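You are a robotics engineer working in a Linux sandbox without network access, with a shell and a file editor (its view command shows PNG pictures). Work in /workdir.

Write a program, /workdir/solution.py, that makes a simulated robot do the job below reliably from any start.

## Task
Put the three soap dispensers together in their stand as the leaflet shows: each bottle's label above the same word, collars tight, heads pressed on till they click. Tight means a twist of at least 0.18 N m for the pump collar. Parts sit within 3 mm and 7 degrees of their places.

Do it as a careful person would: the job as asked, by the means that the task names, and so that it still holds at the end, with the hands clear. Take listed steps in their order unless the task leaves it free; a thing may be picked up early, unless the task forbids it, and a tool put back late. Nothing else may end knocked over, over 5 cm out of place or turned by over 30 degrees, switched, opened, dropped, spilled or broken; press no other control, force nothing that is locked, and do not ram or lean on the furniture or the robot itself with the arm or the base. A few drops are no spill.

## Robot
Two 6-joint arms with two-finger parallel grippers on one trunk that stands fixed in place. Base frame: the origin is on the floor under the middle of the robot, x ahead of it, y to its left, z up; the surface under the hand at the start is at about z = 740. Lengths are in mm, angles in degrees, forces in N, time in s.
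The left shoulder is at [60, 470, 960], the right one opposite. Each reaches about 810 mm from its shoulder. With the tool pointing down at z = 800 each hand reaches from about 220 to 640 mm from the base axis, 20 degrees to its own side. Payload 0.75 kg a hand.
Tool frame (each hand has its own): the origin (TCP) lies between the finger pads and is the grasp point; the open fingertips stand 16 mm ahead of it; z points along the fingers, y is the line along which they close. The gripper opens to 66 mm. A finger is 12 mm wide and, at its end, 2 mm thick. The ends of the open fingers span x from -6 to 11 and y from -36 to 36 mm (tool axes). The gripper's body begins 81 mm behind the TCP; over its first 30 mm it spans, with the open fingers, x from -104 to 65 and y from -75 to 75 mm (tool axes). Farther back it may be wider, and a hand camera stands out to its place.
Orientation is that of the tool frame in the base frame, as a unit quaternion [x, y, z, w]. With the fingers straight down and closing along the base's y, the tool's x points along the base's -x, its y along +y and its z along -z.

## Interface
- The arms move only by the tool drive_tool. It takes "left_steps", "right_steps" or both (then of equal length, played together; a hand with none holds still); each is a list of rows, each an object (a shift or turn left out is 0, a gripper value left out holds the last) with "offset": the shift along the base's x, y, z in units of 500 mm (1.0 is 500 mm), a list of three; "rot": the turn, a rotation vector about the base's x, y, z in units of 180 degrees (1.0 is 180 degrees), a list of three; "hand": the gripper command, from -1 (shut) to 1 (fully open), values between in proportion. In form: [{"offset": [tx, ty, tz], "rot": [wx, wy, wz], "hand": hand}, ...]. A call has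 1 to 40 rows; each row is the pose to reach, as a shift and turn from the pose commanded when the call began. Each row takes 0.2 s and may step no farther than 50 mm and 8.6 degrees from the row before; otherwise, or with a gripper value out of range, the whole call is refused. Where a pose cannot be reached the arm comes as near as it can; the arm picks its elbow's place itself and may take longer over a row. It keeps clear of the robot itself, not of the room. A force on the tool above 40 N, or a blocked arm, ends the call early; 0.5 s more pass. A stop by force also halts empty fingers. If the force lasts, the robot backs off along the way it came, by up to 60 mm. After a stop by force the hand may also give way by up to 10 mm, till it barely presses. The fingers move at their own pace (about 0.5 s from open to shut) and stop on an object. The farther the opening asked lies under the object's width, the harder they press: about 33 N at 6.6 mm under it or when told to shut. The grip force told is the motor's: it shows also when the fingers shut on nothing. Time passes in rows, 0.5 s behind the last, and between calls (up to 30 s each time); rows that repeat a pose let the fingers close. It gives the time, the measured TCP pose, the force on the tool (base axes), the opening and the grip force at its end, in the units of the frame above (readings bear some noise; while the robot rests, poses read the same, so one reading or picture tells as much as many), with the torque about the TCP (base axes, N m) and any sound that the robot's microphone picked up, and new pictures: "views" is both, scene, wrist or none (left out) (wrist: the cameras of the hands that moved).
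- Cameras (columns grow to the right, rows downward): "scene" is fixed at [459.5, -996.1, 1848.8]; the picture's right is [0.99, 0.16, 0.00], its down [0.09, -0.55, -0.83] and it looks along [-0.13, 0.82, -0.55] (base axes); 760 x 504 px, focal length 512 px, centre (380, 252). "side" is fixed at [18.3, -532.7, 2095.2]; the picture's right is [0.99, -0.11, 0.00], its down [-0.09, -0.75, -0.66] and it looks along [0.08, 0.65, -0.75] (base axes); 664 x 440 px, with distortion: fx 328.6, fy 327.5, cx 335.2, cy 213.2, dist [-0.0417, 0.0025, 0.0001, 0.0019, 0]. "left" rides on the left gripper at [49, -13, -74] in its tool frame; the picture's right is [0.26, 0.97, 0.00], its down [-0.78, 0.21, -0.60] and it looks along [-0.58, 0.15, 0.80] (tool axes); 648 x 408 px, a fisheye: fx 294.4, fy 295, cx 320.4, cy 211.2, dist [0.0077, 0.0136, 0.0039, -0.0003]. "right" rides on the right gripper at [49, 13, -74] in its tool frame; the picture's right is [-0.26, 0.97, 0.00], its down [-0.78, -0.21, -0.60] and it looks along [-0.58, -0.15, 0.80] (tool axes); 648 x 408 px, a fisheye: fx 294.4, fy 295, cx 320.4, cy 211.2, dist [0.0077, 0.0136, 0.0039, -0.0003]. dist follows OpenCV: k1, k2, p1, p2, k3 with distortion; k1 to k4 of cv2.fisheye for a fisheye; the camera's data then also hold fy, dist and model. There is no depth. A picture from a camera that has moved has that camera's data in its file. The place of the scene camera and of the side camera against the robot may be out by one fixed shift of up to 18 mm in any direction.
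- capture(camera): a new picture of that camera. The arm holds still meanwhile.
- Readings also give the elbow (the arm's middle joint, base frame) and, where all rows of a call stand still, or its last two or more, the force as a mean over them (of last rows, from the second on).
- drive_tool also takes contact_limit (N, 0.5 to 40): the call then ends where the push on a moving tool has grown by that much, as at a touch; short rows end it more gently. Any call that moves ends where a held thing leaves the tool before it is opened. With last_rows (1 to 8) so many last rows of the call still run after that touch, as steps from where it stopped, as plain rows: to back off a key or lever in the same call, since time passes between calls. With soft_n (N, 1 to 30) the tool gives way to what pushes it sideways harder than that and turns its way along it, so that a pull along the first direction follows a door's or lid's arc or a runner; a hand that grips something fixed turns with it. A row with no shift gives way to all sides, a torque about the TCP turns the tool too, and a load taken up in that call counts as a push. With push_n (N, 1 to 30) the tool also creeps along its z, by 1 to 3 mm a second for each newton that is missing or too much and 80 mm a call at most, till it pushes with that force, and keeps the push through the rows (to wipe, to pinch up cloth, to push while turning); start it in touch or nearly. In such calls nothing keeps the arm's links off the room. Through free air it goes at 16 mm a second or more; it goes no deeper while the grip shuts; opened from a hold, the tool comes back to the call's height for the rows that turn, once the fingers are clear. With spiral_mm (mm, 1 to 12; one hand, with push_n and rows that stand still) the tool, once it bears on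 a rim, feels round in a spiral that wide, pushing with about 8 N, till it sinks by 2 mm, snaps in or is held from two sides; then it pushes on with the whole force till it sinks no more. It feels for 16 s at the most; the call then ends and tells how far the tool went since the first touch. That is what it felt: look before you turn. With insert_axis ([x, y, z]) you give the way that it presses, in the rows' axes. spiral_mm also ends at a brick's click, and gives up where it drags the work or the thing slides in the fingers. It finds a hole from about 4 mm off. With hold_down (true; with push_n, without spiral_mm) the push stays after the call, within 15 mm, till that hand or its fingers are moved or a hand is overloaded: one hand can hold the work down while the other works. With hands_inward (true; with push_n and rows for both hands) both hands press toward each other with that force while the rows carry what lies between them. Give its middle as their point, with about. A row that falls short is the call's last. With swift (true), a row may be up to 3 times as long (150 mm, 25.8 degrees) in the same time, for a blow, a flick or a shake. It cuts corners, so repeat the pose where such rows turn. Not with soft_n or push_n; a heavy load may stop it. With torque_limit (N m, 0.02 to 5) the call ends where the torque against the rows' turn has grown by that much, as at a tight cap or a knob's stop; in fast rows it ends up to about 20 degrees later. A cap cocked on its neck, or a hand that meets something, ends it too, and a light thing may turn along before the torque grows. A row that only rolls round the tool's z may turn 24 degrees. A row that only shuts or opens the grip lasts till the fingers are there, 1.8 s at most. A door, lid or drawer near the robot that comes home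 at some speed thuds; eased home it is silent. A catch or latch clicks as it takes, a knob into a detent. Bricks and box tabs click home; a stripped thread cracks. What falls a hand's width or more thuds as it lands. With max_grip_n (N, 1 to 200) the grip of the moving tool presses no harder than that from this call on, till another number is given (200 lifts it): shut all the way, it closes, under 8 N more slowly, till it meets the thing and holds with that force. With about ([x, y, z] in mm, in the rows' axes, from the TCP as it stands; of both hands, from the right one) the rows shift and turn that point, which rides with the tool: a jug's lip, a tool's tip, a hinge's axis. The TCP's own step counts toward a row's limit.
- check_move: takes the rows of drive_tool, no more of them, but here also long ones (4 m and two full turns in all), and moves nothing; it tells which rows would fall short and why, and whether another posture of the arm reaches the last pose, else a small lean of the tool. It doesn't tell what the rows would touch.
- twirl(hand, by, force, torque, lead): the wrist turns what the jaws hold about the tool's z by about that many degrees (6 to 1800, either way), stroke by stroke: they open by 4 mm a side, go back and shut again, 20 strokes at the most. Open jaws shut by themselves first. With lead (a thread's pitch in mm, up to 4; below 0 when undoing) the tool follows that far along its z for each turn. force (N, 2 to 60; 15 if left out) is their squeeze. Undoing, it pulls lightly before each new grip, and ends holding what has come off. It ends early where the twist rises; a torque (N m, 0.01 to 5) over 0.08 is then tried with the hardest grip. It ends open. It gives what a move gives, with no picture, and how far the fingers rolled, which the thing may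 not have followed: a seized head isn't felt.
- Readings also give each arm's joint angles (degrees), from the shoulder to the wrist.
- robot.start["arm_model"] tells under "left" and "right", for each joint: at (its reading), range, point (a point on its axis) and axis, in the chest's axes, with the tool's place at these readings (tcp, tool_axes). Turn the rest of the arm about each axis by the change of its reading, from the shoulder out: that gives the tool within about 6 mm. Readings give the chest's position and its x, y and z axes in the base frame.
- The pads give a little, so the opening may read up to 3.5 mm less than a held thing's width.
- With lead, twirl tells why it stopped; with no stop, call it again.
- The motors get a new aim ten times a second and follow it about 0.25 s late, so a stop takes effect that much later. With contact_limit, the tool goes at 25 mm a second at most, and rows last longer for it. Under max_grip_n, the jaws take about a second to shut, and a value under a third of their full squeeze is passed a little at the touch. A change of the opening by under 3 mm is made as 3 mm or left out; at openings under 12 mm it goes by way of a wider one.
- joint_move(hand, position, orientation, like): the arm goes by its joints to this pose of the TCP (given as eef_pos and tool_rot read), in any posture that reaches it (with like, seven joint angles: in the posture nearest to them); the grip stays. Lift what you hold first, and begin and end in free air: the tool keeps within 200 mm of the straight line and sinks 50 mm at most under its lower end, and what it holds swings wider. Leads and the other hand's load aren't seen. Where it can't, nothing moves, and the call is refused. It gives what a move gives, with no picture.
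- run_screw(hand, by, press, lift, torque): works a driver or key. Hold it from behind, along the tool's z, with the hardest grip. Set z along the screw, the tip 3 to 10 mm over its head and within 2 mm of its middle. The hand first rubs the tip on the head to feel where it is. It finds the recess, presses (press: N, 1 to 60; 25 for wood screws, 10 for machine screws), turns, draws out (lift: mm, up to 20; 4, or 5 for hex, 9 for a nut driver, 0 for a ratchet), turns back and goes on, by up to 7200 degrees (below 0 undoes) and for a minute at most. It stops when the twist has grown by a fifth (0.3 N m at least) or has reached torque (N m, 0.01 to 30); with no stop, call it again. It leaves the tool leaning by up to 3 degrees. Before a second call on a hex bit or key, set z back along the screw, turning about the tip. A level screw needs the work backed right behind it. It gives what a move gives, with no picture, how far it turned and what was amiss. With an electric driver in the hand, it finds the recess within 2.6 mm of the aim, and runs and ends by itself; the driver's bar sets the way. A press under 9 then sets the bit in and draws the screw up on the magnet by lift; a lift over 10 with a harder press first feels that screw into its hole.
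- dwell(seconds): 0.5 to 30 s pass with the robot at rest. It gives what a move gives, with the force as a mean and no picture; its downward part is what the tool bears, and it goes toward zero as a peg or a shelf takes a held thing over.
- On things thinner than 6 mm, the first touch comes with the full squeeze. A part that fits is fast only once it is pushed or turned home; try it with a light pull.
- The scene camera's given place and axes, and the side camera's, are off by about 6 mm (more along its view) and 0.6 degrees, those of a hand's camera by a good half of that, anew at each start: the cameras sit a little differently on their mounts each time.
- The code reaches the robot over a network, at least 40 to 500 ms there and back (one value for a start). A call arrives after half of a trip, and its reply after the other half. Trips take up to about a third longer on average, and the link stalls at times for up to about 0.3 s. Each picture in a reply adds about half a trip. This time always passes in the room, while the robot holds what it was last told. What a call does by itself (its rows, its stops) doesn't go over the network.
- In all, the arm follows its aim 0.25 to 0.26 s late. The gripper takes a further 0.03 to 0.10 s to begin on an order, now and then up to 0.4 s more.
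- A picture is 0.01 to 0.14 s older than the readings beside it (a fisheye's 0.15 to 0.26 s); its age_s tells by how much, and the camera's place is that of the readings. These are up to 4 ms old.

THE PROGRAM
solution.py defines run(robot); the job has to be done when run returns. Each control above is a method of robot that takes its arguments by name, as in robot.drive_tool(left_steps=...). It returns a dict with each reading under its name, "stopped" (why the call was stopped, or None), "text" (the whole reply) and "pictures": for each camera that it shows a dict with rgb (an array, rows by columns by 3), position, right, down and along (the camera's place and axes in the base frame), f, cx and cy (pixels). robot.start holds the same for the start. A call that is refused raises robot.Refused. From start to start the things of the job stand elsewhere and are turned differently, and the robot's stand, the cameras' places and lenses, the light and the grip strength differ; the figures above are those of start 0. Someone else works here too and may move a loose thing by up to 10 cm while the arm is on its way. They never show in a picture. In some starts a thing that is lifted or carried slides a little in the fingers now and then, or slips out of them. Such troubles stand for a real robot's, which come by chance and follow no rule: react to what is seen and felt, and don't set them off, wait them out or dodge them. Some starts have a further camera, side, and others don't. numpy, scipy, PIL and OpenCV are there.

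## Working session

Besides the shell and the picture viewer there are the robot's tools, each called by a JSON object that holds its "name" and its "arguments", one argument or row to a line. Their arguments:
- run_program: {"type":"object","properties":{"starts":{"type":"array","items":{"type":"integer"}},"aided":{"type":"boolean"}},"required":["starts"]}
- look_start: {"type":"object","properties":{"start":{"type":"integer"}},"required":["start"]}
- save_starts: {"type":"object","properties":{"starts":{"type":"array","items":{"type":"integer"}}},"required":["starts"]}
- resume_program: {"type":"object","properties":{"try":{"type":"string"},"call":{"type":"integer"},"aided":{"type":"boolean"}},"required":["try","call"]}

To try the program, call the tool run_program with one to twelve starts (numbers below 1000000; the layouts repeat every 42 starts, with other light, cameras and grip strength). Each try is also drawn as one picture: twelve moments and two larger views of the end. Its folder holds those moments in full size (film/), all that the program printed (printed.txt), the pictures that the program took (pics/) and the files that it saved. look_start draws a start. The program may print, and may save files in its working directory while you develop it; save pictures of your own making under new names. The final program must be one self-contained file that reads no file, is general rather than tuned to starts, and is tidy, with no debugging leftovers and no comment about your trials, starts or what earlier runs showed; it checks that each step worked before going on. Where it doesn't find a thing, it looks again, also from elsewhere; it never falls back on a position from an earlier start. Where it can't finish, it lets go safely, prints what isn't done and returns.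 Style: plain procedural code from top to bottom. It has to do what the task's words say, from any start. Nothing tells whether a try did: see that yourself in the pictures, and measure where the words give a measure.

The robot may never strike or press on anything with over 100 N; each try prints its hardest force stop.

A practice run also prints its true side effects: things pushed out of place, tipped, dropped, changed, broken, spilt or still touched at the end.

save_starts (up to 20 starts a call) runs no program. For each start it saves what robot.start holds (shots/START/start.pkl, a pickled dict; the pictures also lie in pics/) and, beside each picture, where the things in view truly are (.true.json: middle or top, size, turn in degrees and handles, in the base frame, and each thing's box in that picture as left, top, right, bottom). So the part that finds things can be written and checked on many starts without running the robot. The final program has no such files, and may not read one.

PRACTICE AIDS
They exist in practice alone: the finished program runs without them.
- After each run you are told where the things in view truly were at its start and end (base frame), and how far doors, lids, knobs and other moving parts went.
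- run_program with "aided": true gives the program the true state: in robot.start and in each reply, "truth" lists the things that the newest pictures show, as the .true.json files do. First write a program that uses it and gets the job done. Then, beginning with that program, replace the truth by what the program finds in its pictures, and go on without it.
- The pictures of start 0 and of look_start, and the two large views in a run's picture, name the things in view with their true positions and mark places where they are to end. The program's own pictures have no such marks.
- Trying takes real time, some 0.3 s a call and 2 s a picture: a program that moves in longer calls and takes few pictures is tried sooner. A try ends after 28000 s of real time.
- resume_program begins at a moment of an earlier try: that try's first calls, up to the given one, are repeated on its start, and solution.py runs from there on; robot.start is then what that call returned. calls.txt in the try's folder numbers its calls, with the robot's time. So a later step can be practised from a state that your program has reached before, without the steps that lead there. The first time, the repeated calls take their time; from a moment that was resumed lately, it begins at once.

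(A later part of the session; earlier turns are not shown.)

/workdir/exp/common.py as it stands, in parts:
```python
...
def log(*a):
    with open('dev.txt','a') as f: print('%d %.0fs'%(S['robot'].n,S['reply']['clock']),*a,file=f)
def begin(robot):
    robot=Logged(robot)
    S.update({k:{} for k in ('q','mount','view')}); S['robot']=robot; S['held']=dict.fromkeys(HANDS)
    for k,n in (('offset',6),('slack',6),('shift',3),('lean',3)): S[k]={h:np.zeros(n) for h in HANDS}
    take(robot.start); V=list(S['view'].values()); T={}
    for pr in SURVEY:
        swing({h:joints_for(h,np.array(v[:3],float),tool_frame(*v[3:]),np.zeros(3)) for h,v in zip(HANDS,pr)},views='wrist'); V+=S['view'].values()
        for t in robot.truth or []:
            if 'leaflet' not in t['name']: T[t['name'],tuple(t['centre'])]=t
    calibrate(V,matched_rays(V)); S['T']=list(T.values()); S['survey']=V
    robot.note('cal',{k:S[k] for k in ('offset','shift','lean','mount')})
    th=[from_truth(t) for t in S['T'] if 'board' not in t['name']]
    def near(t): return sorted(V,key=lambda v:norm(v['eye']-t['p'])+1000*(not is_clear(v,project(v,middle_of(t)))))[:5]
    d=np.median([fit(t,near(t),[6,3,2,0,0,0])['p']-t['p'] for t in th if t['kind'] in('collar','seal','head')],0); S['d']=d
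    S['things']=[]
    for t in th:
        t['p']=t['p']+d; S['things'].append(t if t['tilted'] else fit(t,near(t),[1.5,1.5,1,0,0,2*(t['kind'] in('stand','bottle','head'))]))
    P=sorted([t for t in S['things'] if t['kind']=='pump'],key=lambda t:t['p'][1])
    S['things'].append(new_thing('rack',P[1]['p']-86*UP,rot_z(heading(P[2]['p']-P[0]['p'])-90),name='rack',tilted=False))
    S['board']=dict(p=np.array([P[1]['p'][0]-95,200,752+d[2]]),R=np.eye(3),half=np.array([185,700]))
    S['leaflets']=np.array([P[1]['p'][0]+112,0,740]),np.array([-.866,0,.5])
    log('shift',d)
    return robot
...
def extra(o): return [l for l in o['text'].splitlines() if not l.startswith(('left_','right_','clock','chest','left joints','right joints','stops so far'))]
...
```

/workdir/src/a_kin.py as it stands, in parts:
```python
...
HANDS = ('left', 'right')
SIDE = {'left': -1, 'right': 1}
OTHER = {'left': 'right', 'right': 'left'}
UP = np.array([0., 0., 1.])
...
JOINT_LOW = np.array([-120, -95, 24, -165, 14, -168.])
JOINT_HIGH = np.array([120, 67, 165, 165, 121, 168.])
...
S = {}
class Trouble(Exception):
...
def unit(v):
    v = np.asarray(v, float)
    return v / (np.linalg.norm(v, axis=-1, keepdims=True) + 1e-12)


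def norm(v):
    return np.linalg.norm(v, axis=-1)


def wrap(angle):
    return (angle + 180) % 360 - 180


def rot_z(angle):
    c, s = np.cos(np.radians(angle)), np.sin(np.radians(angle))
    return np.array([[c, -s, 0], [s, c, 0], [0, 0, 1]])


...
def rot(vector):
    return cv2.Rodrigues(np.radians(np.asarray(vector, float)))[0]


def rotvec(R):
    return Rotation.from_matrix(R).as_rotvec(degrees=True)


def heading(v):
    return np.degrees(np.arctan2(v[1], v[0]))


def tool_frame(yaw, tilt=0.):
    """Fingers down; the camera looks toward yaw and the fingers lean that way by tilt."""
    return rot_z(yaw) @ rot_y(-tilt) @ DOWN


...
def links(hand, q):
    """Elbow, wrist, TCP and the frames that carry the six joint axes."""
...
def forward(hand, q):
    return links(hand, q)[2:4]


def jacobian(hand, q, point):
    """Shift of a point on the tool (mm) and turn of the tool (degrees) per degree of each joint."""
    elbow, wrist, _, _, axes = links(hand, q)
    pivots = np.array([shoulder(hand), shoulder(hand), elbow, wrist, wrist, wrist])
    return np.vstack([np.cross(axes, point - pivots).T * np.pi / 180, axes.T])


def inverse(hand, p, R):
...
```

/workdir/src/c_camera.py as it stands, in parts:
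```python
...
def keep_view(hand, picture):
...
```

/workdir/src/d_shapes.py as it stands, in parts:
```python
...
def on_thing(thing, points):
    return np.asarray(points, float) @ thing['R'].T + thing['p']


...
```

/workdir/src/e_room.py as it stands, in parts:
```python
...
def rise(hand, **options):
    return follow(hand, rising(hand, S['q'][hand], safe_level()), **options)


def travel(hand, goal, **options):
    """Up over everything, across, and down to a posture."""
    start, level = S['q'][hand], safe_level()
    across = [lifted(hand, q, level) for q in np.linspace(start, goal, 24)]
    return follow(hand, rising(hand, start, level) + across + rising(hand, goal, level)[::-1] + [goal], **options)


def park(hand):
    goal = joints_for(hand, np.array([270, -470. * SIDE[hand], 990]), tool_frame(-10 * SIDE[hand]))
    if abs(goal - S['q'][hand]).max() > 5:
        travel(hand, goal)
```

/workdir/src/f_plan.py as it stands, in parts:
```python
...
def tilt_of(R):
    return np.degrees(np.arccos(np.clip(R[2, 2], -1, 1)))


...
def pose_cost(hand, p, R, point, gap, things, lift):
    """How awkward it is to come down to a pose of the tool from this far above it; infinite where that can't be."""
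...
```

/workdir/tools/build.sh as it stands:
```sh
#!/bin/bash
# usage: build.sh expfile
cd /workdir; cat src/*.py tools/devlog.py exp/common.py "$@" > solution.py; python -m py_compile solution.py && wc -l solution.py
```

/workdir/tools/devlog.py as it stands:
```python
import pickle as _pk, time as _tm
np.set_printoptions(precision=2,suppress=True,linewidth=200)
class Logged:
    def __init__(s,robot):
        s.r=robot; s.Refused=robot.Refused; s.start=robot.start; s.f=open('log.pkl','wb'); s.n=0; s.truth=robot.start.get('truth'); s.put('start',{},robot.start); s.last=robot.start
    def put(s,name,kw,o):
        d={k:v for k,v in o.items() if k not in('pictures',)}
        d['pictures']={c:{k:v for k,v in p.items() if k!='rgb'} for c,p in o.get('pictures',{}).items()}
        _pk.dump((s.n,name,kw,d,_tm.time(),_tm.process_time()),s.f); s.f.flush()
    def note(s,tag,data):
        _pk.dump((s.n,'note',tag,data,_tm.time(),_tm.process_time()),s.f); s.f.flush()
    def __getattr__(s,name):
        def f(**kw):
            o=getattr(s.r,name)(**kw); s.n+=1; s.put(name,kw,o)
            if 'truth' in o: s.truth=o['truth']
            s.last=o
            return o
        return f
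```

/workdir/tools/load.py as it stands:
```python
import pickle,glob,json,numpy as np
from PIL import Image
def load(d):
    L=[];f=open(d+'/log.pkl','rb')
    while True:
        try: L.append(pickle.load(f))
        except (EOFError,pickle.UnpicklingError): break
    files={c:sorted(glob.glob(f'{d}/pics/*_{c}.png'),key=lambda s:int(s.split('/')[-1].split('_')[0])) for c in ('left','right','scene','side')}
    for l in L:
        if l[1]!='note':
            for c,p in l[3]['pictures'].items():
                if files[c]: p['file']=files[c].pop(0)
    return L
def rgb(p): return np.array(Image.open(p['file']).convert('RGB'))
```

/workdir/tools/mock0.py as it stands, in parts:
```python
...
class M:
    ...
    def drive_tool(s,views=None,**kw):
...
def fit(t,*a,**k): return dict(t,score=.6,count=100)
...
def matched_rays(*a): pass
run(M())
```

```bash
cd /workdir; sed -n 1,52p exp/e1.py; cat runs/009_start44/printed.txt | cut -c1-300; cat runs/009_start52/printed.txt | cut -c1-300 | tail -14
```

```text
def run(robot):
    robot=begin(robot); T=S['T']; park('right'); park('left')
    k=int(abs(robot.start['left_eef_pos'][0])*10+abs(robot.start['right_eef_pos'][2])*10)%2
    print('kind',k)
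    if k==0:
        for name in ('seal','collar','spring','head','soap','bottle'):
            best=None
            for t in T:
                if name not in t['name'] or t.get('tilt'): continue
                c=np.array(t['centre'],float); c[2]=t['foot_top_z'][1]-5
                for h in HANDS:
                    got=[]
                    for tilt,a in ((0,(35,0,45)),(20,(0,0,45)),(45,(0,0,45)),(45,(0,0,45)),(60,(-8,0,42))):
                        for yaw in np.random.RandomState(len(got)).permutation(np.arange(-180,180,15)):
                            R=tool_frame(yaw,tilt)
                            if okay(h,c,R,np.array(a)) and clear(c,R,66,(),np.array(a))>14: got.append((R,np.array(a))); break
                    if best is None or len(got)>len(best[0]): best=got,h,c,t
            got,h,c,t=best
            for R,a in got: over(h,c,R,a,views='wrist'); robot.note('shot',t)
            park(h)
        return
    h='left'
    free=[np.array([x,y,752.]) for x in (380,420,460,500) for y in range(100,340,20)]
    R=tool_frame(-20); p=max([p for p in free if okay(h,p,R)],key=lambda p:min(norm((p-t['centre'])[:2])-t['size'][0]/2 for t in T))
    set_gap(h,0)
    for i in range(3):
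        over(h,p+[0,0,90],R); robot.note('aim',p+[0,0,90])
        for tgt in ([12,-9,60],[10,-7,35],[10,-7,20]):
            slide(h,p+tgt,R); e0=place_of(h)-p-tgt; n=robot.n; settle(h,p+tgt,R); print(e0,robot.n-n,place_of(h)-p-tgt)
    q=S['q'][h].copy(); c=q.copy(); J=jacobian(h,q,place_of(h)); dq=np.linalg.solve(J,[0,0,-3,0,0,0]); robot.note('touch',0)
    for i in range(17):
        drive({h:[S['q'][h]*0+c+dq*(i+1)]} if 0 else {h:[S['q'][h]]},bearing=True) if 0 else None
        o=take(robot.drive_tool(left_steps=[dict(offset=[0,0,-3/500])]*2)); print(i,place_of(h)-p,o['left_ft_force'],o['left_wrist_torque'],S['q'][h]-q,o['stopped'])
        if o['stopped']: break
    take(robot.drive_tool(left_steps=[dict(offset=[0,0,k*20/500]) for k in (1,2,3,4)])); S['slack'][h]*=0; up(h); set_gap(h,66)
    st=[t for t in T if 'stand' in t['name']][0]; c=np.array(st['centre'],float); best=None
    for hh in HANDS:
        for sg in (1,-1):
            for yaw in (90,-90):
                for tilt in (0,10,20):
                    g=c+rot_z(st['yaw'])@[42.5*sg,0,-4]; R=tool_frame(st['yaw']+yaw,tilt)
                    if okay(hh,g,R) and clear(g,R,52,[st])>5 and (best is None or tilt<best[0]): best=tilt,hh,g,R
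    if best is None: print('no grasp'); return
    _,h,g,R=best; park(OTHER[h]); set_gap(h,52); over(h,g+[0,0,50],R); slide(h,g,R,views='wrist'); o=set_gap(h,0); print('grip',opening(h),o[h+'_grip_force'])
    slide(h,g+[0,0,60],R,views='both'); print('lift',place_of(h)-g,opening(h),take(robot.dwell(seconds=1))[h+'_ft_force'],[t for t in robot.truth if 'stand' in t['name']])
    best=None
    for dx in range(-200,61,10):
        for dy in range(-100,101,10):
            cc=c+[dx,dy,0]; d=min((np.abs((np.array(t['centre'])-cc)@rot_z(st['yaw']))[:2]-[135,40]).max()-(50 if 'soap' in t['name'] else t['size'][0]*.6) for t in T if t is not st)
            if np.hypot(dx,dy)>65 and 310<cc[0]<c[0]+30 and okay(h,g+[dx,dy,0],R) and (best is None or d>best[0]): best=d,np.array([dx,dy,0.])
    print('to',best); d=best[1] if best[0]>0 else np.zeros(3)
    slide(h,g+d+[0,0,60],R); slide(h,g+d-[0,0,2],R,speed=12); set_gap(h,52); up(h); park(h)
kind 1
[-1.74  0.54 -0.64] 2 [-0.23 -0.49 -0.54]
[-0.44 -0.51  0.38] 0 [-0.44 -0.51  0.38]
[-1.63 -0.17  0.31] 1 [-0.01  0.33 -0.83]
[-1.1   0.65 -1.25] 2 [-0.07 -0.07 -0.67]
[0.85 0.08 1.88] 5 [ 0.75 -1.94  1.18]
[-0.02 -0.66  0.91] 0 [-0.02 -0.66  0.91]
[-0.01  2.28 -0.67] 3 [ 0.22 -0.48 -0.49]
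[-0.01  0.48  0.99] 0 [-0.01  0.48  0.99]
[0.15 1.25 1.31] 3 [-0.25 -0.12 -0.52]
0 [ 9.65 -6.78 18.09] [-5.6, 3.5, 4.2] [0.16, 0.2, -0.05] [ 0.02  0.16  0.05 -0.16 -0.18  0.24] None
1 [12.95 -8.65 17.71] [-4.1, 2.5, 9.2] [0.56, -0.19, 0.19] [ 0.04  0.36 -0.23 -0.19 -0.81  0.99] None
2 [14.39 -9.18 17.65] [-6.9, 3.4, 12.6] [0.66, -0.25, 0.25] [ 0.04  0.33 -0.16 -0.27 -1.33  1.16] None
3 [15.98 -9.82 17.51] [-6.4, 2.6, 17.1] [0.87, -0.45, 0.31] [ 0.02  0.4  -0.25 -0.29 -1.67  1.38] None
4 [ 17.49 -10.2   17.17] [-9.7, 3.7, 20.5] [1.02, -0.68, 0.39] [ 0.03  0.49 -0.32 -0.46 -2.    1.63] None
5 [ 18.68 -10.88  17.43] [-9.6, 4.9, 22.7] [1.17, -0.69, 0.45] [-0.01  0.44 -0.28 -0.33 -2.39  1.6 ] None
6 [ 20.09 -11.46  17.3 ] [-10.5, 3.9, 26.2] [1.22, -0.8, 0.41] [ 0.03  0.5  -0.36 -0.51 -2.7   1.89] None
7 [ 21.42 -12.03  16.74] [-12.4, 5.5, 29.8] [1.4, -0.91, 0.51] [-0.01  0.52 -0.23 -0.44 -3.36  1.91] None
8 [ 22.89 -12.53  16.72] [-14.8, 6.8, 33.4] [1.59, -1.1, 0.58] [-0.    0.63 -0.42 -0.57 -3.49  2.26] None
9 [ 25.06 -13.35  17.16] [0.5, -0.6, 1.2] [0.33, -0.34, 0.05] [ 0.01  0.6  -0.46 -0.73 -4.    2.61] stopped in row 2 (left hand): the force on the tool passed its limit at 40 N (the readings are from after the stop); the commanded pose is now the measured one
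grip 38.3 29.0
lift [-12.76   8.97  13.64] 38.3 [21.1, -13.7, -30.1] [{'name': 'dispenser stand', 'centre': [508.0, 141.0, 780.0], 'size': [270.0, 80.0, 34.0], 'yaw': -91.0, 'tilt': 5, 'foot_top_z': [753.0, 808.0]}]
to (np.float64(23.381674791245565), array([-130., -100.,    0.]))
2 [ 9.22 -6.93  9.07] [0.7, -0.5, 3.4] [0.14, 0.2, -0.02] [ 0.08  1.12  0.16  0.02 -1.18  0.07] None
3 [ 9.22 -6.93  6.46] [1.2, 0.1, 4.3] [0.15, 0.23, -0.07] [ 0.08  1.42  0.19  0.02 -1.5   0.07] None
4 [ 9.03 -6.93  3.76] [0.4, 0.3, 4.9] [0.14, 0.21, -0.03] [ 0.08  1.71  0.27  0.02 -1.86  0.08] None
5 [ 9.56 -7.29  1.42] [1.7, -0.6, 6.6] [0.12, 0.26, 0.0] [ 0.06  2.    0.25  0.14 -2.27 -0.03] None
6 [ 9.65 -7.19  1.22] [1.5, -0.3, 10.4] [0.12, 0.43, 0.03] [ 0.04  2.03  0.23  0.14 -2.28 -0.04] None
7 [ 9.73 -7.16  1.11] [-2.9, 1.2, 15.7] [0.26, 0.41, 0.03] [-0.02  2.04  0.24  0.3  -2.32 -0.2 ] None
8 [ 9.85 -7.22  0.98] [-6.4, 2.1, 19.7] [0.31, 0.58, 0.02] [-0.06  2.    0.35  0.42 -2.53 -0.33] None
9 [ 9.85 -7.12  0.57] [-8.9, 3.6, 24.7] [0.34, 0.74, -0.04] [-0.07  2.04  0.37  0.43 -2.58 -0.46] None
10 [ 9.95 -7.02  0.37] [-12.2, 4.4, 29.9] [0.42, 0.87, -0.01] [-0.09  2.07  0.35  0.43 -2.6  -0.47] None
11 [10.08 -7.02  0.24] [-15.3, 6.1, 34.1] [0.45, 1.0, 0.0] [-0.08  2.04  0.44  0.4  -2.77 -0.45] None
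12 [10.28 -7.12  1.75] [-4.8, 1.3, 1.4] [-0.03, -0.03, 0.02] [-0.08  1.9   0.36  0.4  -2.55 -0.45] stopped in row 2 (left hand): the force on the tool passed its limit at 40 N (the readings are from after the stop); the commanded pose is now the measured one
grip 38.2 32.9
lift [-12.88  11.18  17.49] 38.2 [12.3, -11.6, -25.5] [{'name': 'dispenser stand', 'centre': [507.0, 109.0, 781.0], 'size': [270.0, 80.0, 34.0], 'yaw': -1.0, 'tilt': 5, 'foot_top_z': [752.0, 810.0]}]
to (np.float64(54.6), array([-200.,   80.,    0.]))
```

```bash
cd /workdir; cat tools/slk.py tools/slkfit.py; python tools/slkfit.py 2>&1 | tail -30
```

```text
exec(open('/workdir/tools/h.py').read())
def series(d,h):
    L=[l for l in load(d) if l[1]!='note']; out=[]; cmd=None
    for l in L:
        o=l[3]
        if h+'_eef_pos' not in o: continue
        R=Rotation.from_quat(o[h+'_tool_rot']).as_matrix(); p=np.array(o[h+'_eef_pos']); q=inverse(h,p,R)
        rows=l[2].get(h+'_steps') if l[1]=='drive_tool' else None
        if cmd is None or o.get('stopped') or l[1] not in('drive_tool','capture') or 'push_n' in l[2]: cmd=(p,R); fresh=True; path=[]
        elif rows:
            path=[inverse(h,*cmd)]+[inverse(h,cmd[0]+500*np.array(r.get("offset",[0,0,0])),rot(180*np.array(r.get("rot",[0,0,0])))@cmd[1]) for r in rows]
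            cmd=(cmd[0]+500*np.array(rows[-1].get("offset",[0,0,0])),rot(180*np.array(rows[-1].get("rot",[0,0,0])))@cmd[1]); fresh=False
        else: continue
        qc=inverse(h,*cmd)
        if q is None or qc is None or any(x is None for x in path): continue
        J=jacobian(h,q,links(h,q)[1]); tau=np.degrees(J[:3]).T@np.array(o[h+"_ft_force"])/1000; tau[3:]=J[3:,3:].T@np.array(o[h+"_wrist_torque"])
        out.append(dict(n=l[0],q=q,slack=wrap(qc-q),tau=tau,fresh=fresh,path=np.array(path),grip=o[h+'_grip_force'],open=o[h+'_opening']))
    return out
if __name__=='__main__':
  for d in sorted(glob.glob('runs/013*'))+sorted(glob.glob('runs/009*'))[:4]:
    for h in HANDS:
        X=[x for x in series(d,h) if not x['fresh'] and x['grip']<1]
        if len(X)<8: continue
        A=np.array([x['tau'] for x in X]); B=np.array([x['slack'] for x in X]); r=[]
        for j in range(6):
            M=np.c_[A[:,j],np.ones(len(A))]; w=np.ones(len(A))
            for _ in range(5): c=np.linalg.lstsq(M*w[:,None],B[:,j]*w,rcond=None)[0]; e=M@c-B[:,j]; w=1/np.sqrt(1+(e/.15)**2)
            r.append('%6.2f %5.2f (%.2f)'%(c[0],c[1],1.48*np.median(abs(e))))
        print(d[5:],h[0],len(X),*r)
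__name__='x'
exec(open('/workdir/tools/slk.py').read())
import scipy.sparse as sp
rows=[]; segs={}
for d in sorted(glob.glob('runs/01[123]*')):
  for h in HANDS:
    X=series(d,h); seg=0; last=None
    for x in X:
        P=x['path']
        if x['fresh']: seg=int(x['n']>0); last=x['q']; continue
        dP=np.diff(P,axis=0); run=np.zeros(6); way=np.zeros(6)
        for st in dP:
            mv=abs(st)>1e-3; run=np.where(st*way<0,0,run)+abs(st); way=np.where(mv,np.sign(st),way)
        x.update(way=way*(run>np.array([1,3,2,1,1,1])),seg=segs.setdefault((d,h),len(segs)) if seg==0 else -1,h=h,d=d,count=len(dP),run=run*way)
        if abs(x['slack']).max()<3.5 and abs(x['tau'][1])<4.5 and abs(x['tau'][2])<2.6: rows.append(x)
print(len(rows),len(segs))
def feats(x,j):
    q=x['q']; h=x['h']; e,w,p,R,ax=links(h,q); s=shoulder(h); piv=[s,s,e,w,w,w][j]
    lev=lambda P: np.cross(ax[j],P-piv)[2]/500
    if MODE==0: return [x['way'][j],1,lev(w),lev(p)-lev(w),lev(p+200*R[:,0])-lev(p),lev(e)*(j<2),x['way'][j]*abs(lev(w-.0*(p-w))+.3*(lev(p)-lev(w))),lev(p)*(x['grip']>1)*(x['open']>45)]
    if MODE==1: return [x['way'][j],0,lev(w),lev(p)-lev(w),lev(p+200*R[:,0])-lev(p),0,x['way'][j]*abs(lev(w)),0]
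MODE=int(sys.argv[1])
nf=8; A=[];b=[];J_=[]
for x in rows:
    q=x['q']; p,R=forward(x['h'],q); Ji=np.linalg.inv(jacobian(x['h'],q,p)); D=np.c_[Ji[:,:3],Ji[:,3:]@R]
    for j in range(6):
        if x['way'][j]==0: continue
        a=np.zeros(6*nf+6*len(segs)); a[j*nf:(j+1)*nf]=feats(x,j)
        if x['seg']>=0: a[6*nf+6*x['seg']:6*nf+6*x['seg']+6]=-D[j]
        A.append(a); b.append(x['slack'][j]); J_.append(j)
A=np.array(A);b=np.array(b);J_=np.array(J_); w=np.ones(len(b)); pri=np.r_[np.full(6*nf,1e-3),np.tile([.003]*3+[.05]*3,len(segs))]
for it in range(8):
    c=np.linalg.solve(A.T@(A*w[:,None])+np.diag(pri),A.T@(w*b)); e=b-A@c; w=1/(1+(e/.3)**2)
print('way const r z way*r load')
for j in range(6): print(j,c[j*nf:(j+1)*nf],'res %.2f %.2f'%(1.48*np.median(abs(e[J_==j])),e[J_==j].std()),(J_==j).sum())
print(c[6*nf:].reshape(-1,6)[:4])

for j in (1,2,4):
    ids=[(x['d'][5:],x['h'][0]) for x in rows if x['way'][j]!=0]; ee=e[J_==j]; W=np.array([x['way'][j] for x in rows if x['way'][j]!=0]); C=np.array([x['count'] for x in rows if x['way'][j]!=0])
    print(j,'by way',[(k,round(np.median(ee[W==k]),2),round(ee[W==k].std(),2)) for k in (1,-1)],'by count',[(lo,round(np.median((ee*W)[(C>=lo)&(C<hi)]),2),round(ee[(C>=lo)&(C<hi)].std(),2)) for lo,hi in((1,3),(3,6),(6,10),(10,50))])
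    U=[u for u in sorted(set(ids)) if ids.count(u)>25]; print('  friction by run',np.array([np.median((ee*W)[[i==u for i in ids]]) for u in U]))
1819 40
Traceback (most recent call last):
  File "/workdir/tools/slkfit.py", line 22, in <module>
    MODE=int(sys.argv[1])
             ~~~~~~~~^^^
IndexError: list index out of range
```

```bash
cd /workdir; python tools/slkfit.py 1 2>&1 | tail -22; python tools/slkfit.py 0 2>&1 | head -9
```

```text
numpy/_core/_methods.py:180: RuntimeWarning: invalid value encountered in divide
  arrmean = um.true_divide(arrmean, div, out=arrmean,
numpy/_core/_methods.py:214: RuntimeWarning: invalid value encountered in scalar divide
  ret = ret.dtype.type(ret / rcount)
1819 40
way const r z way*r load
0 [0.12 0.   0.   0.   0.   0.   0.   0.  ] res 0.12 0.15 563
1 [-0.1   0.    1.15 -0.01  0.19  0.    0.95  0.  ] res 0.18 0.29 737
2 [-0.18  0.    0.69  0.22  0.1   0.    0.91  0.  ] res 0.24 0.46 884
3 [0.1  0.   0.   1.36 0.08 0.   0.   0.  ] res 0.15 0.32 550
4 [ 0.16  0.    0.    0.53 -0.15  0.    0.    0.  ] res 0.23 0.42 1133
5 [0.2  0.   0.   0.   1.08 0.   0.   0.  ] res 0.25 0.49 871
[[ 1.33 -0.44  6.89  0.33 -1.08  0.04]
 [ 0.57  0.76  9.76 -1.09 -0.89  0.08]
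 [ 0.54 -0.55  6.78  0.96 -0.53 -0.04]
 [ 0.72  1.12  8.55 -0.87 -0.67 -0.07]]
1 by way [(1, np.float64(0.0), np.float64(0.34)), (-1, np.float64(0.0), np.float64(0.24))] by count [(1, np.float64(nan), np.float64(nan)), (3, np.float64(0.06), np.float64(0.26)), (6, np.float64(-0.0), np.float64(0.41)), (10, np.float64(-0.01), np.float64(0.25))]
  friction by run [ 0.04 -0.02  0.02  0.02  0.07 -0.01  0.07  0.03  0.04  0.02]
2 by way [(1, np.float64(0.0), np.float64(0.4)), (-1, np.float64(0.01), np.float64(0.56))] by count [(1, np.float64(-0.02), np.float64(0.44)), (3, np.float64(0.0), np.float64(0.57)), (6, np.float64(0.01), np.float64(0.49)), (10, np.float64(-0.0), np.float64(0.39))]
  friction by run [-0.09  0.08 -0.09 -0.03 -0.01 -0.13  0.01  0.06  0.04 -0.02  0.   -0.03  0.02]
4 by way [(1, np.float64(-0.02), np.float64(0.46)), (-1, np.float64(-0.03), np.float64(0.4))] by count [(1, np.float64(0.04), np.float64(0.6)), (3, np.float64(0.02), np.float64(0.45)), (6, np.float64(-0.0), np.float64(0.45)), (10, np.float64(-0.01), np.float64(0.31))]
  friction by run [-0.05 -0.09  0.01 -0.03  0.01  0.    0.02  0.01 -0.01 -0.    0.05  0.02 -0.03  0.07 -0.04 -0.  ]
numpy/_core/fromnumeric.py:3860: RuntimeWarning: Mean of empty slice.
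  return _methods._mean(a, axis=axis, dtype=dtype,
numpy/_core/_methods.py:144: RuntimeWarning: invalid value encountered in scalar divide
  ret = ret.dtype.type(ret / rcount)
numpy/_core/_methods.py:222: RuntimeWarning: Degrees of freedom <= 0 for slice
  ret = _var(a, axis=axis, dtype=dtype, out=out, ddof=ddof,
numpy/_core/_methods.py:180: RuntimeWarning: invalid value encountered in divide
  arrmean = um.true_divide(arrmean, div, out=arrmean,
numpy/_core/_methods.py:214: RuntimeWarning: invalid value encountered in scalar divide
```

```bash
cd /workdir; cp -r src src_old1; cat > src/b_motion.py <<'EOF'


# ---------------------------------------------------------------- moving the arms

# Degrees that each joint gives under one N m.
GIVE = np.array([.18, .18, .16, .55, .55, .55])
TIP = np.array([3., 0., 16.])


def take(reply):
    """Keep a reply's readings and hand pictures."""
    S['reply'] = reply
    for hand in HANDS:
        R = Rotation.from_quat(reply[hand + '_tool_rot']).as_matrix()
        q = inverse(hand, np.array(reply[hand + '_eef_pos']), R)
        if q is not None:
            S['q'][hand] = q
        if hand in reply.get('pictures', {}):
            keep_view(hand, reply['pictures'][hand])
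    return reply


def pose(hand):
    return forward(hand, S['q'][hand] + S['offset'][hand])


def place_of(hand, point=TIP):
    p, R = pose(hand)
    return p + R @ point


def opening(hand):
    return S['reply'][hand + '_opening']


def joints_for(hand, p, R, point=TIP, margin=0.):
    """Joint readings that bring a point of the tool to p, or None where the arm can't."""
    q = inverse(hand, p - R @ point, R)
    if q is None:
        return None
    q = q - S['offset'][hand]
    return q if np.all((q > JOINT_LOW + margin) & (q < JOINT_HIGH - margin)) else None


def sag_and_friction(hand, q):
    """How far each joint's command has to lead it to bear the arm's weight, and how much more to move it."""
    arm, tool = (np.degrees(jacobian(hand, q, point)[2]) / 500 for point in links(hand, q)[1:3])
    sag = arm * [0, 1.15, .69, 0, 0, 0] + (tool - arm) * [0, 0, .22, 1.36, .53, 0]
    return sag, np.array([.12, max(.3, .95 * abs(arm[1]) - .1), .38, .1, .14, .15])


def play(aims, gaps, **options):
    """Send commanded postures as rows, with an opening for each row (None holds it)."""
    for hand, postures in aims.items():
        p0, R0 = forward(hand, S['aim'][hand])
        options[hand + '_steps'] = rows = []
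        for q, gap in zip(postures, gaps):
            p, R = forward(hand, q)
            rows.append({'offset': ((p - p0) / 500).tolist(), 'rot': (rotvec(R @ R0.T) / 180).tolist()})
            if gap is not None:
                rows[-1]['hand'] = float(np.clip(gap / 33 - 1, -1, 1))
    reply = take(S['robot'].drive_tool(**options))
    for hand, postures in aims.items():
        S['aim'][hand] = S['q'][hand] if reply['stopped'] else postures[-1]
    return reply


def learn_command(hand):
    """A stop makes the commanded pose the measured one, and the joints' friction alone sets off the lightest."""
    S['aim'][hand] = S['q'][hand] + sag_and_friction(hand, S['q'][hand])[0]
    start = S['aim'][hand]
    wiggle = [start + share * np.array([1, 2, -2, 0, 0, 0]) for share in (.5, 1, .5, 0, -.5, -1, -.5, 0)]
    play({hand: wiggle}, [None] * len(wiggle), contact_limit=.5)


def drive(paths, gap=None, late=False, **options):
    """Play joint paths, leading each joint by its sag and friction. Late: the fingers move only at the end."""
    count = max(len(path) for path in paths.values())
    aims = {}
    for hand, path in paths.items():
        last, aims[hand] = S['q'][hand], []
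        sag = sag_and_friction(hand, last)[0]
        strain = S['aim'][hand] - last - sag
        for q in list(path) + [path[-1]] * (count - len(path)):
            sag, friction = sag_and_friction(hand, q)
            step = q - last
            most = np.minimum(12 * abs(step), 1.2) * (abs(step) > 1e-3)
            strain = strain + np.clip(friction * np.sign(step) - strain, -most, most)
            aims[hand].append(q + sag + strain)
            last = q
    return play(aims, [None if late else gap] * (count - 1) + [gap], **options)


def paced(hand, joints_at, speed):
    """Rows along a way (share 0 to 1) that start and end gently and keep within a row's limits."""
    for count in range(1, 39):
        share = np.arange(count + 1) / count
        share = share - .75 * np.sin(2 * np.pi * share) / (2 * np.pi)
        path = [joints_at(s) for s in share]
        if any(q is None for q in path):
            return None
        frames = [forward(hand, q) for q in path]
        if all(norm(a[0] - b[0]) < speed and norm(rotvec(a[1] @ b[1].T)) < 6.5 for a, b in zip(frames, frames[1:])):
            return path[1:]
    return []


def swing_path(hand, goal, speed):
    """By the joints, but with the fingertips never under the lower end."""
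    start = S['q'][hand]
    heights = [forward(hand, q)[0][2] for q in (start, goal)]

    def joints_at(share):
        q = start + share * (goal - start)
        p, R = forward(hand, q)
        level = inverse(hand, p + UP * max(0, np.interp(share, [0, 1], heights) - p[2]), R)
        return q if level is None else level
    return paced(hand, joints_at, speed)


def swing(goals, speed=38, **options):
    paths = {hand: swing_path(hand, q, speed) for hand, q in goals.items()}
    if not all(paths.values()):
        swing({hand: (S['q'][hand] + q) / 2 for hand, q in goals.items()}, speed)
        return swing(goals, speed, **options)
    return drive({hand: path + path[-1:] for hand, path in paths.items()}, **options)


def line_path(hand, p, R, point, speed):
    p0, R0 = place_of(hand, point), pose(hand)[1]
    turn = rotvec(R @ R0.T)
    return paced(hand, lambda s: joints_for(hand, p0 + s * (p - p0), rot(s * turn) @ R0, point, -6), speed)


def slide(hand, p, R, point=TIP, speed=25, **options):
    """A point of the tool goes straight to p."""
    path = line_path(hand, p, R, point, speed)
    if not path:
        raise Trouble('the %s arm has no straight way there' % hand)
    return drive({hand: path + path[-1:]}, **options)


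def settle(hand, p, R, point=TIP, across=.7, along=1.5, tries=5):
    """Small corrections. The shoulder sticks and jumps, so the other joints make them where they can."""
    for _ in range(tries):
        here, now = place_of(hand, point), pose(hand)[1]
        miss, turn = p - here, rotvec(R @ now.T)
        if norm(miss[:2]) < across and abs(miss[2]) < along and norm(turn) < 1.8:
            return True
        weight = np.array([2 / across, 2 / across, 2 / along, 1, 1, 1])
        J = jacobian(hand, S['q'][hand] + S['offset'][hand], here) * weight[:, None]
        wanted, best = np.r_[miss, turn] * weight, None
        for held, cost in (([], 4.), ([1], 1.), ([1, 2], 0.)):
            free = J.copy()
            free[:, held] = 0
            step = np.linalg.solve(free.T @ free + .05 * np.eye(6), free.T @ wanted)
            cost += norm(free @ step - wanted) ** 2
            if best is None or cost < best[0]:
                best = cost, step
        drive({hand: [S['q'][hand] + np.clip(best[1], -1.5, 1.5)] * 2})
    return norm((p - place_of(hand, point))[:2]) < across


def hold_still(hand, gap=None, firm=1., **options):
    """Take the strain out of the arm, but for a share of what friction holds; then open or shut the fingers."""
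    sag, friction = sag_and_friction(hand, S['q'][hand])
    start, rest = S['aim'][hand], S['q'][hand] + sag
    eased = rest + np.clip(start - rest, -firm * friction, firm * friction)
    strain = abs(eased - start).max()
    postures = [*np.linspace(start, eased, 2 + int(strain / 2))[1:]] + [eased] * (1 + (strain > .3))
    return play({hand: postures}, [None] * (len(postures) - 1) + [gap], **options)


def bear_down(hand, force, point, depth=0., **options):
    """Press a point of the tool straight down: each joint is led by as much as it gives under that force."""
    here, R = place_of(hand, point), pose(hand)[1]
    q = joints_for(hand, here - depth * UP, R, point, -20)
    torque = -force * np.degrees(jacobian(hand, q + S['offset'][hand], here)[2]) / 1000
    sag, friction = sag_and_friction(hand, q)
    goal = q + sag + GIVE * torque + friction * np.clip(torque, -1, 1)
    postures = np.linspace(S['aim'][hand], goal, 2 + int(force / 6))[1:]
    return play({hand: [*postures, goal]}, [None] * (len(postures) + 1), **options)


def roll(hand, angle, step=22, **options):
    """Turn the last joint alone, clockwise as the tool looks."""
    start, count = S['aim'][hand], int(abs(angle) / step) + 1
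    postures = np.linspace(start, start + [0, 0, 0, 0, 0, SIDE[hand] * angle], count + 1)[1:]
    return play({hand: postures}, [None] * count, **options)
EOF
python - <<'EOF'
import re
p='/workdir/exp/common.py'; s=open(p).read()
s=s.replace("S.update({k:{} for k in ('q','mount','view')})","S.update({k:{} for k in ('q','aim','mount','view')})")
s=s.replace("take(robot.start); V=list(S['view'].values()); T={}","take(robot.start); V=list(S['view'].values()); T={}\n    for h in HANDS:\n        q0=S['q'][h]; learn_command(h); log('learn',extra(S['reply']),S['q'][h]-q0); q0=S['q'][h]; play({h:[S['aim'][h]]*2},[None]*2); log(' then',S['q'][h]-q0)")
s=s.replace("swing({h:joints_for(h,np.array(v[:3],float),tool_frame(*v[3:]),np.zeros(3)) for h,v in zip(HANDS,pr)},views='wrist'); V+=S['view'].values()","G={h:joints_for(h,np.array(v[:3],float),tool_frame(*v[3:]),np.zeros(3)) for h,v in zip(HANDS,pr)}; swing(G,views='wrist'); V+=S['view'].values(); log('miss',*[S['q'][h]-G[h] for h in HANDS],extra(S['reply']))")
open(p,'w').write(s)
EOF
cat > exp/e5.py <<'EOF'
def truth_stand():
    u=[u for u in S['robot'].truth or [] if 'stand' in u['name']]
    return u and (u[0]['centre'],u[0]['yaw'],u[0]['tilt'])
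def run(robot):
    try: work(begin(robot))
    except Trouble as e: print(e)
def work(robot):
    st=[t for t in S['things'] if t['kind']=='stand'][0]; pumps=[t for t in S['things'] if t['kind']=='pump']
    yaw0=heading(st['R'][:,0]); goal=np.array([pumps[0]['p'][0]-232,-45,st['p'][2]]); turn=(0-yaw0+90)%180-90
    pt=np.array([3,0,9.]); best=None
    for h in HANDS:
      for at in (45,-45,125.5,-125.5):
        if (abs(at)>100)!=(abs(turn)>50): continue
        for gy in (0,180):
          for tilt in (0,12,24,-12,-24,35):
           for share in (1,.7,.5):
            c=0
            for s in (0,.5*share,share):
                R=rot_z(yaw0+s*turn); p=st['p']+s*(goal-st['p'])
                c+=pose_cost(h,p+R@[0,at,25],R@tool_frame(gy,tilt),pt,52 if abs(at)<100 else 34,[t for t in S['things'] if t is not st] if s==0 else [],40)
            c+=abs(tilt)+100*(1-share)
            if best is None or c<best[0]: best=c,h,at,tool_frame(gy,tilt),share
    log('plan',best[:3],best[4],'tilt %.0f turn %.0f'%(tilt_of(-best[3]),turn),st['p'],goal,truth_stand())
    c,h,at,G,share=best
    if c==np.inf: return
    park(OTHER[h]); gap=52 if abs(at)<100 else 34; c=on_thing(st,[0,at,25]); R=st['R']@G
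    travel(h,joints_for(h,c+45*UP,R,pt),gap=gap,views='wrist'); f=fit(st,[S['view'][h]],[2,2,1,0,0,1]); log('look',f['p']-st['p'],f['score']); st.update(f)
    c=on_thing(st,[0,at,25]); R=st['R']@G; slide(h,c,R,pt,speed=15); log('down',place_of(h,pt)-c); settle(h,c,R,pt,1.5,2); hold_still(h,0,max_grip_n=200); log('grip',opening(h),S['reply'][h+'_grip_force'])
    p0=st['p'].copy(); n=6
    for s in np.arange(1,n+1)/n*share:
        Rs=rot_z(yaw0+s*turn); c=p0+s*(goal-p0)+Rs@[0,at,25]; R=Rs@G
        here=place_of(h,pt); path=line_path(h,c,R,pt,14)
        if not path: log('no path'); break
        way=unit((c-here)*[1,1,0]); aims=[]; last=S['q'][h]
        for k,q in enumerate(path):
            sag,fr=sag_and_friction(h,q); J=jacobian(h,q,forward(h,q)[0]+forward(h,q)[1]@pt)
            tq=np.degrees(J[:3]).T@(way*16)/1000; aims.append(q+sag+fr*np.sign(path[-1]-S['q'][h])+GIVE*tq)
        lead=S['aim'][h]-(aims[0]-path[0]+S['q'][h]); aims=[a+lead*max(0,1-(k+1)/3) for k,a in enumerate(aims)]+[aims[-1]]
        o=play({h:aims},[None]*len(aims),views='wrist')
        log('pull',place_of(h,pt)-c,rotvec(pose(h)[1]@R.T),'want',(p0+s*(goal-p0)-S['d'])[:2],'%.0f'%wrap(yaw0+s*turn+90),truth_stand(),o[h+'_ft_force'],o[h+'_wrist_torque'],opening(h),extra(o))
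    hold_still(h,gap); log('open',place_of(h,pt)-c); slide(h,place_of(h)+60*UP,pose(h)[1],views='wrist'); log('end',truth_stand()); rise(h)
EOF
tools/build.sh exp/e5.py; sed -i 's/^run(M())/run(M())/' tools/mock0.py; python tools/mock0.py runs/012_start150 2>&1 | tail; tail -12 /tmp/mock/dev.txt
```

```text
962 solution.py
15 63s plan (np.float64(3.0930514698021474), 'left', -45) 1 tilt 0 turn -6 [476. 330. 752.] [311. -45. 752.] ([476.0, 330.0, 769.0], -84.0, 0)
17 69s look [0. 0. 0.] 0.6
18 71s down [ 1.37  0.06 -5.57]
24 79s grip 50 0.1
25 81s pull [ -2.44 -13.62   3.26] [-0.73  0.36 -0.17] want [448.5 267.5] -85 ([476.0, 330.0, 769.0], -84.0, 0) [-0.6, 0.0, -1.3] [-0.05, -0.02, 0.0] 50 []
26 84s pull [ -0.14 -15.57  -1.89] [-0.81  0.33 -0.31] want [421. 205.] -86 ([476.0, 330.0, 769.0], -84.0, 0) [-0.6, 0.0, -1.3] [-0.05, -0.02, 0.0] 50 []
27 86s pull [ -2.57 -16.16  -0.81] [-0.96  0.54 -0.36] want [393.5 142.5] -87 ([476.0, 330.0, 769.0], -84.0, 0) [-0.6, 0.0, -1.3] [-0.05, -0.02, 0.0] 50 []
28 89s pull [ -3.78 -17.93   1.14] [-1.47  0.42 -0.43] want [366.  80.] -88 ([476.0, 330.0, 769.0], -84.0, 0) [-0.6, 0.0, -1.3] [-0.05, -0.02, 0.0] 50 []
29 91s pull [ -6.12 -18.99   2.9 ] [-1.87  0.51 -0.53] want [338.5  17.5] -89 ([476.0, 330.0, 769.0], -84.0, 0) [-0.6, 0.0, -1.3] [-0.05, -0.02, 0.0] 50 []
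30 93s pull [ -8.55 -19.39   4.87] [-2.25  0.64 -0.67] want [311. -45.] -90 ([476.0, 330.0, 769.0], -84.0, 0) [-0.6, 0.0, -1.3] [-0.05, -0.02, 0.0] 50 []
31 94s open [ -6.39 -24.98  13.47]
32 96s end ([476.0, 330.0, 769.0], -84.0, 0)
```

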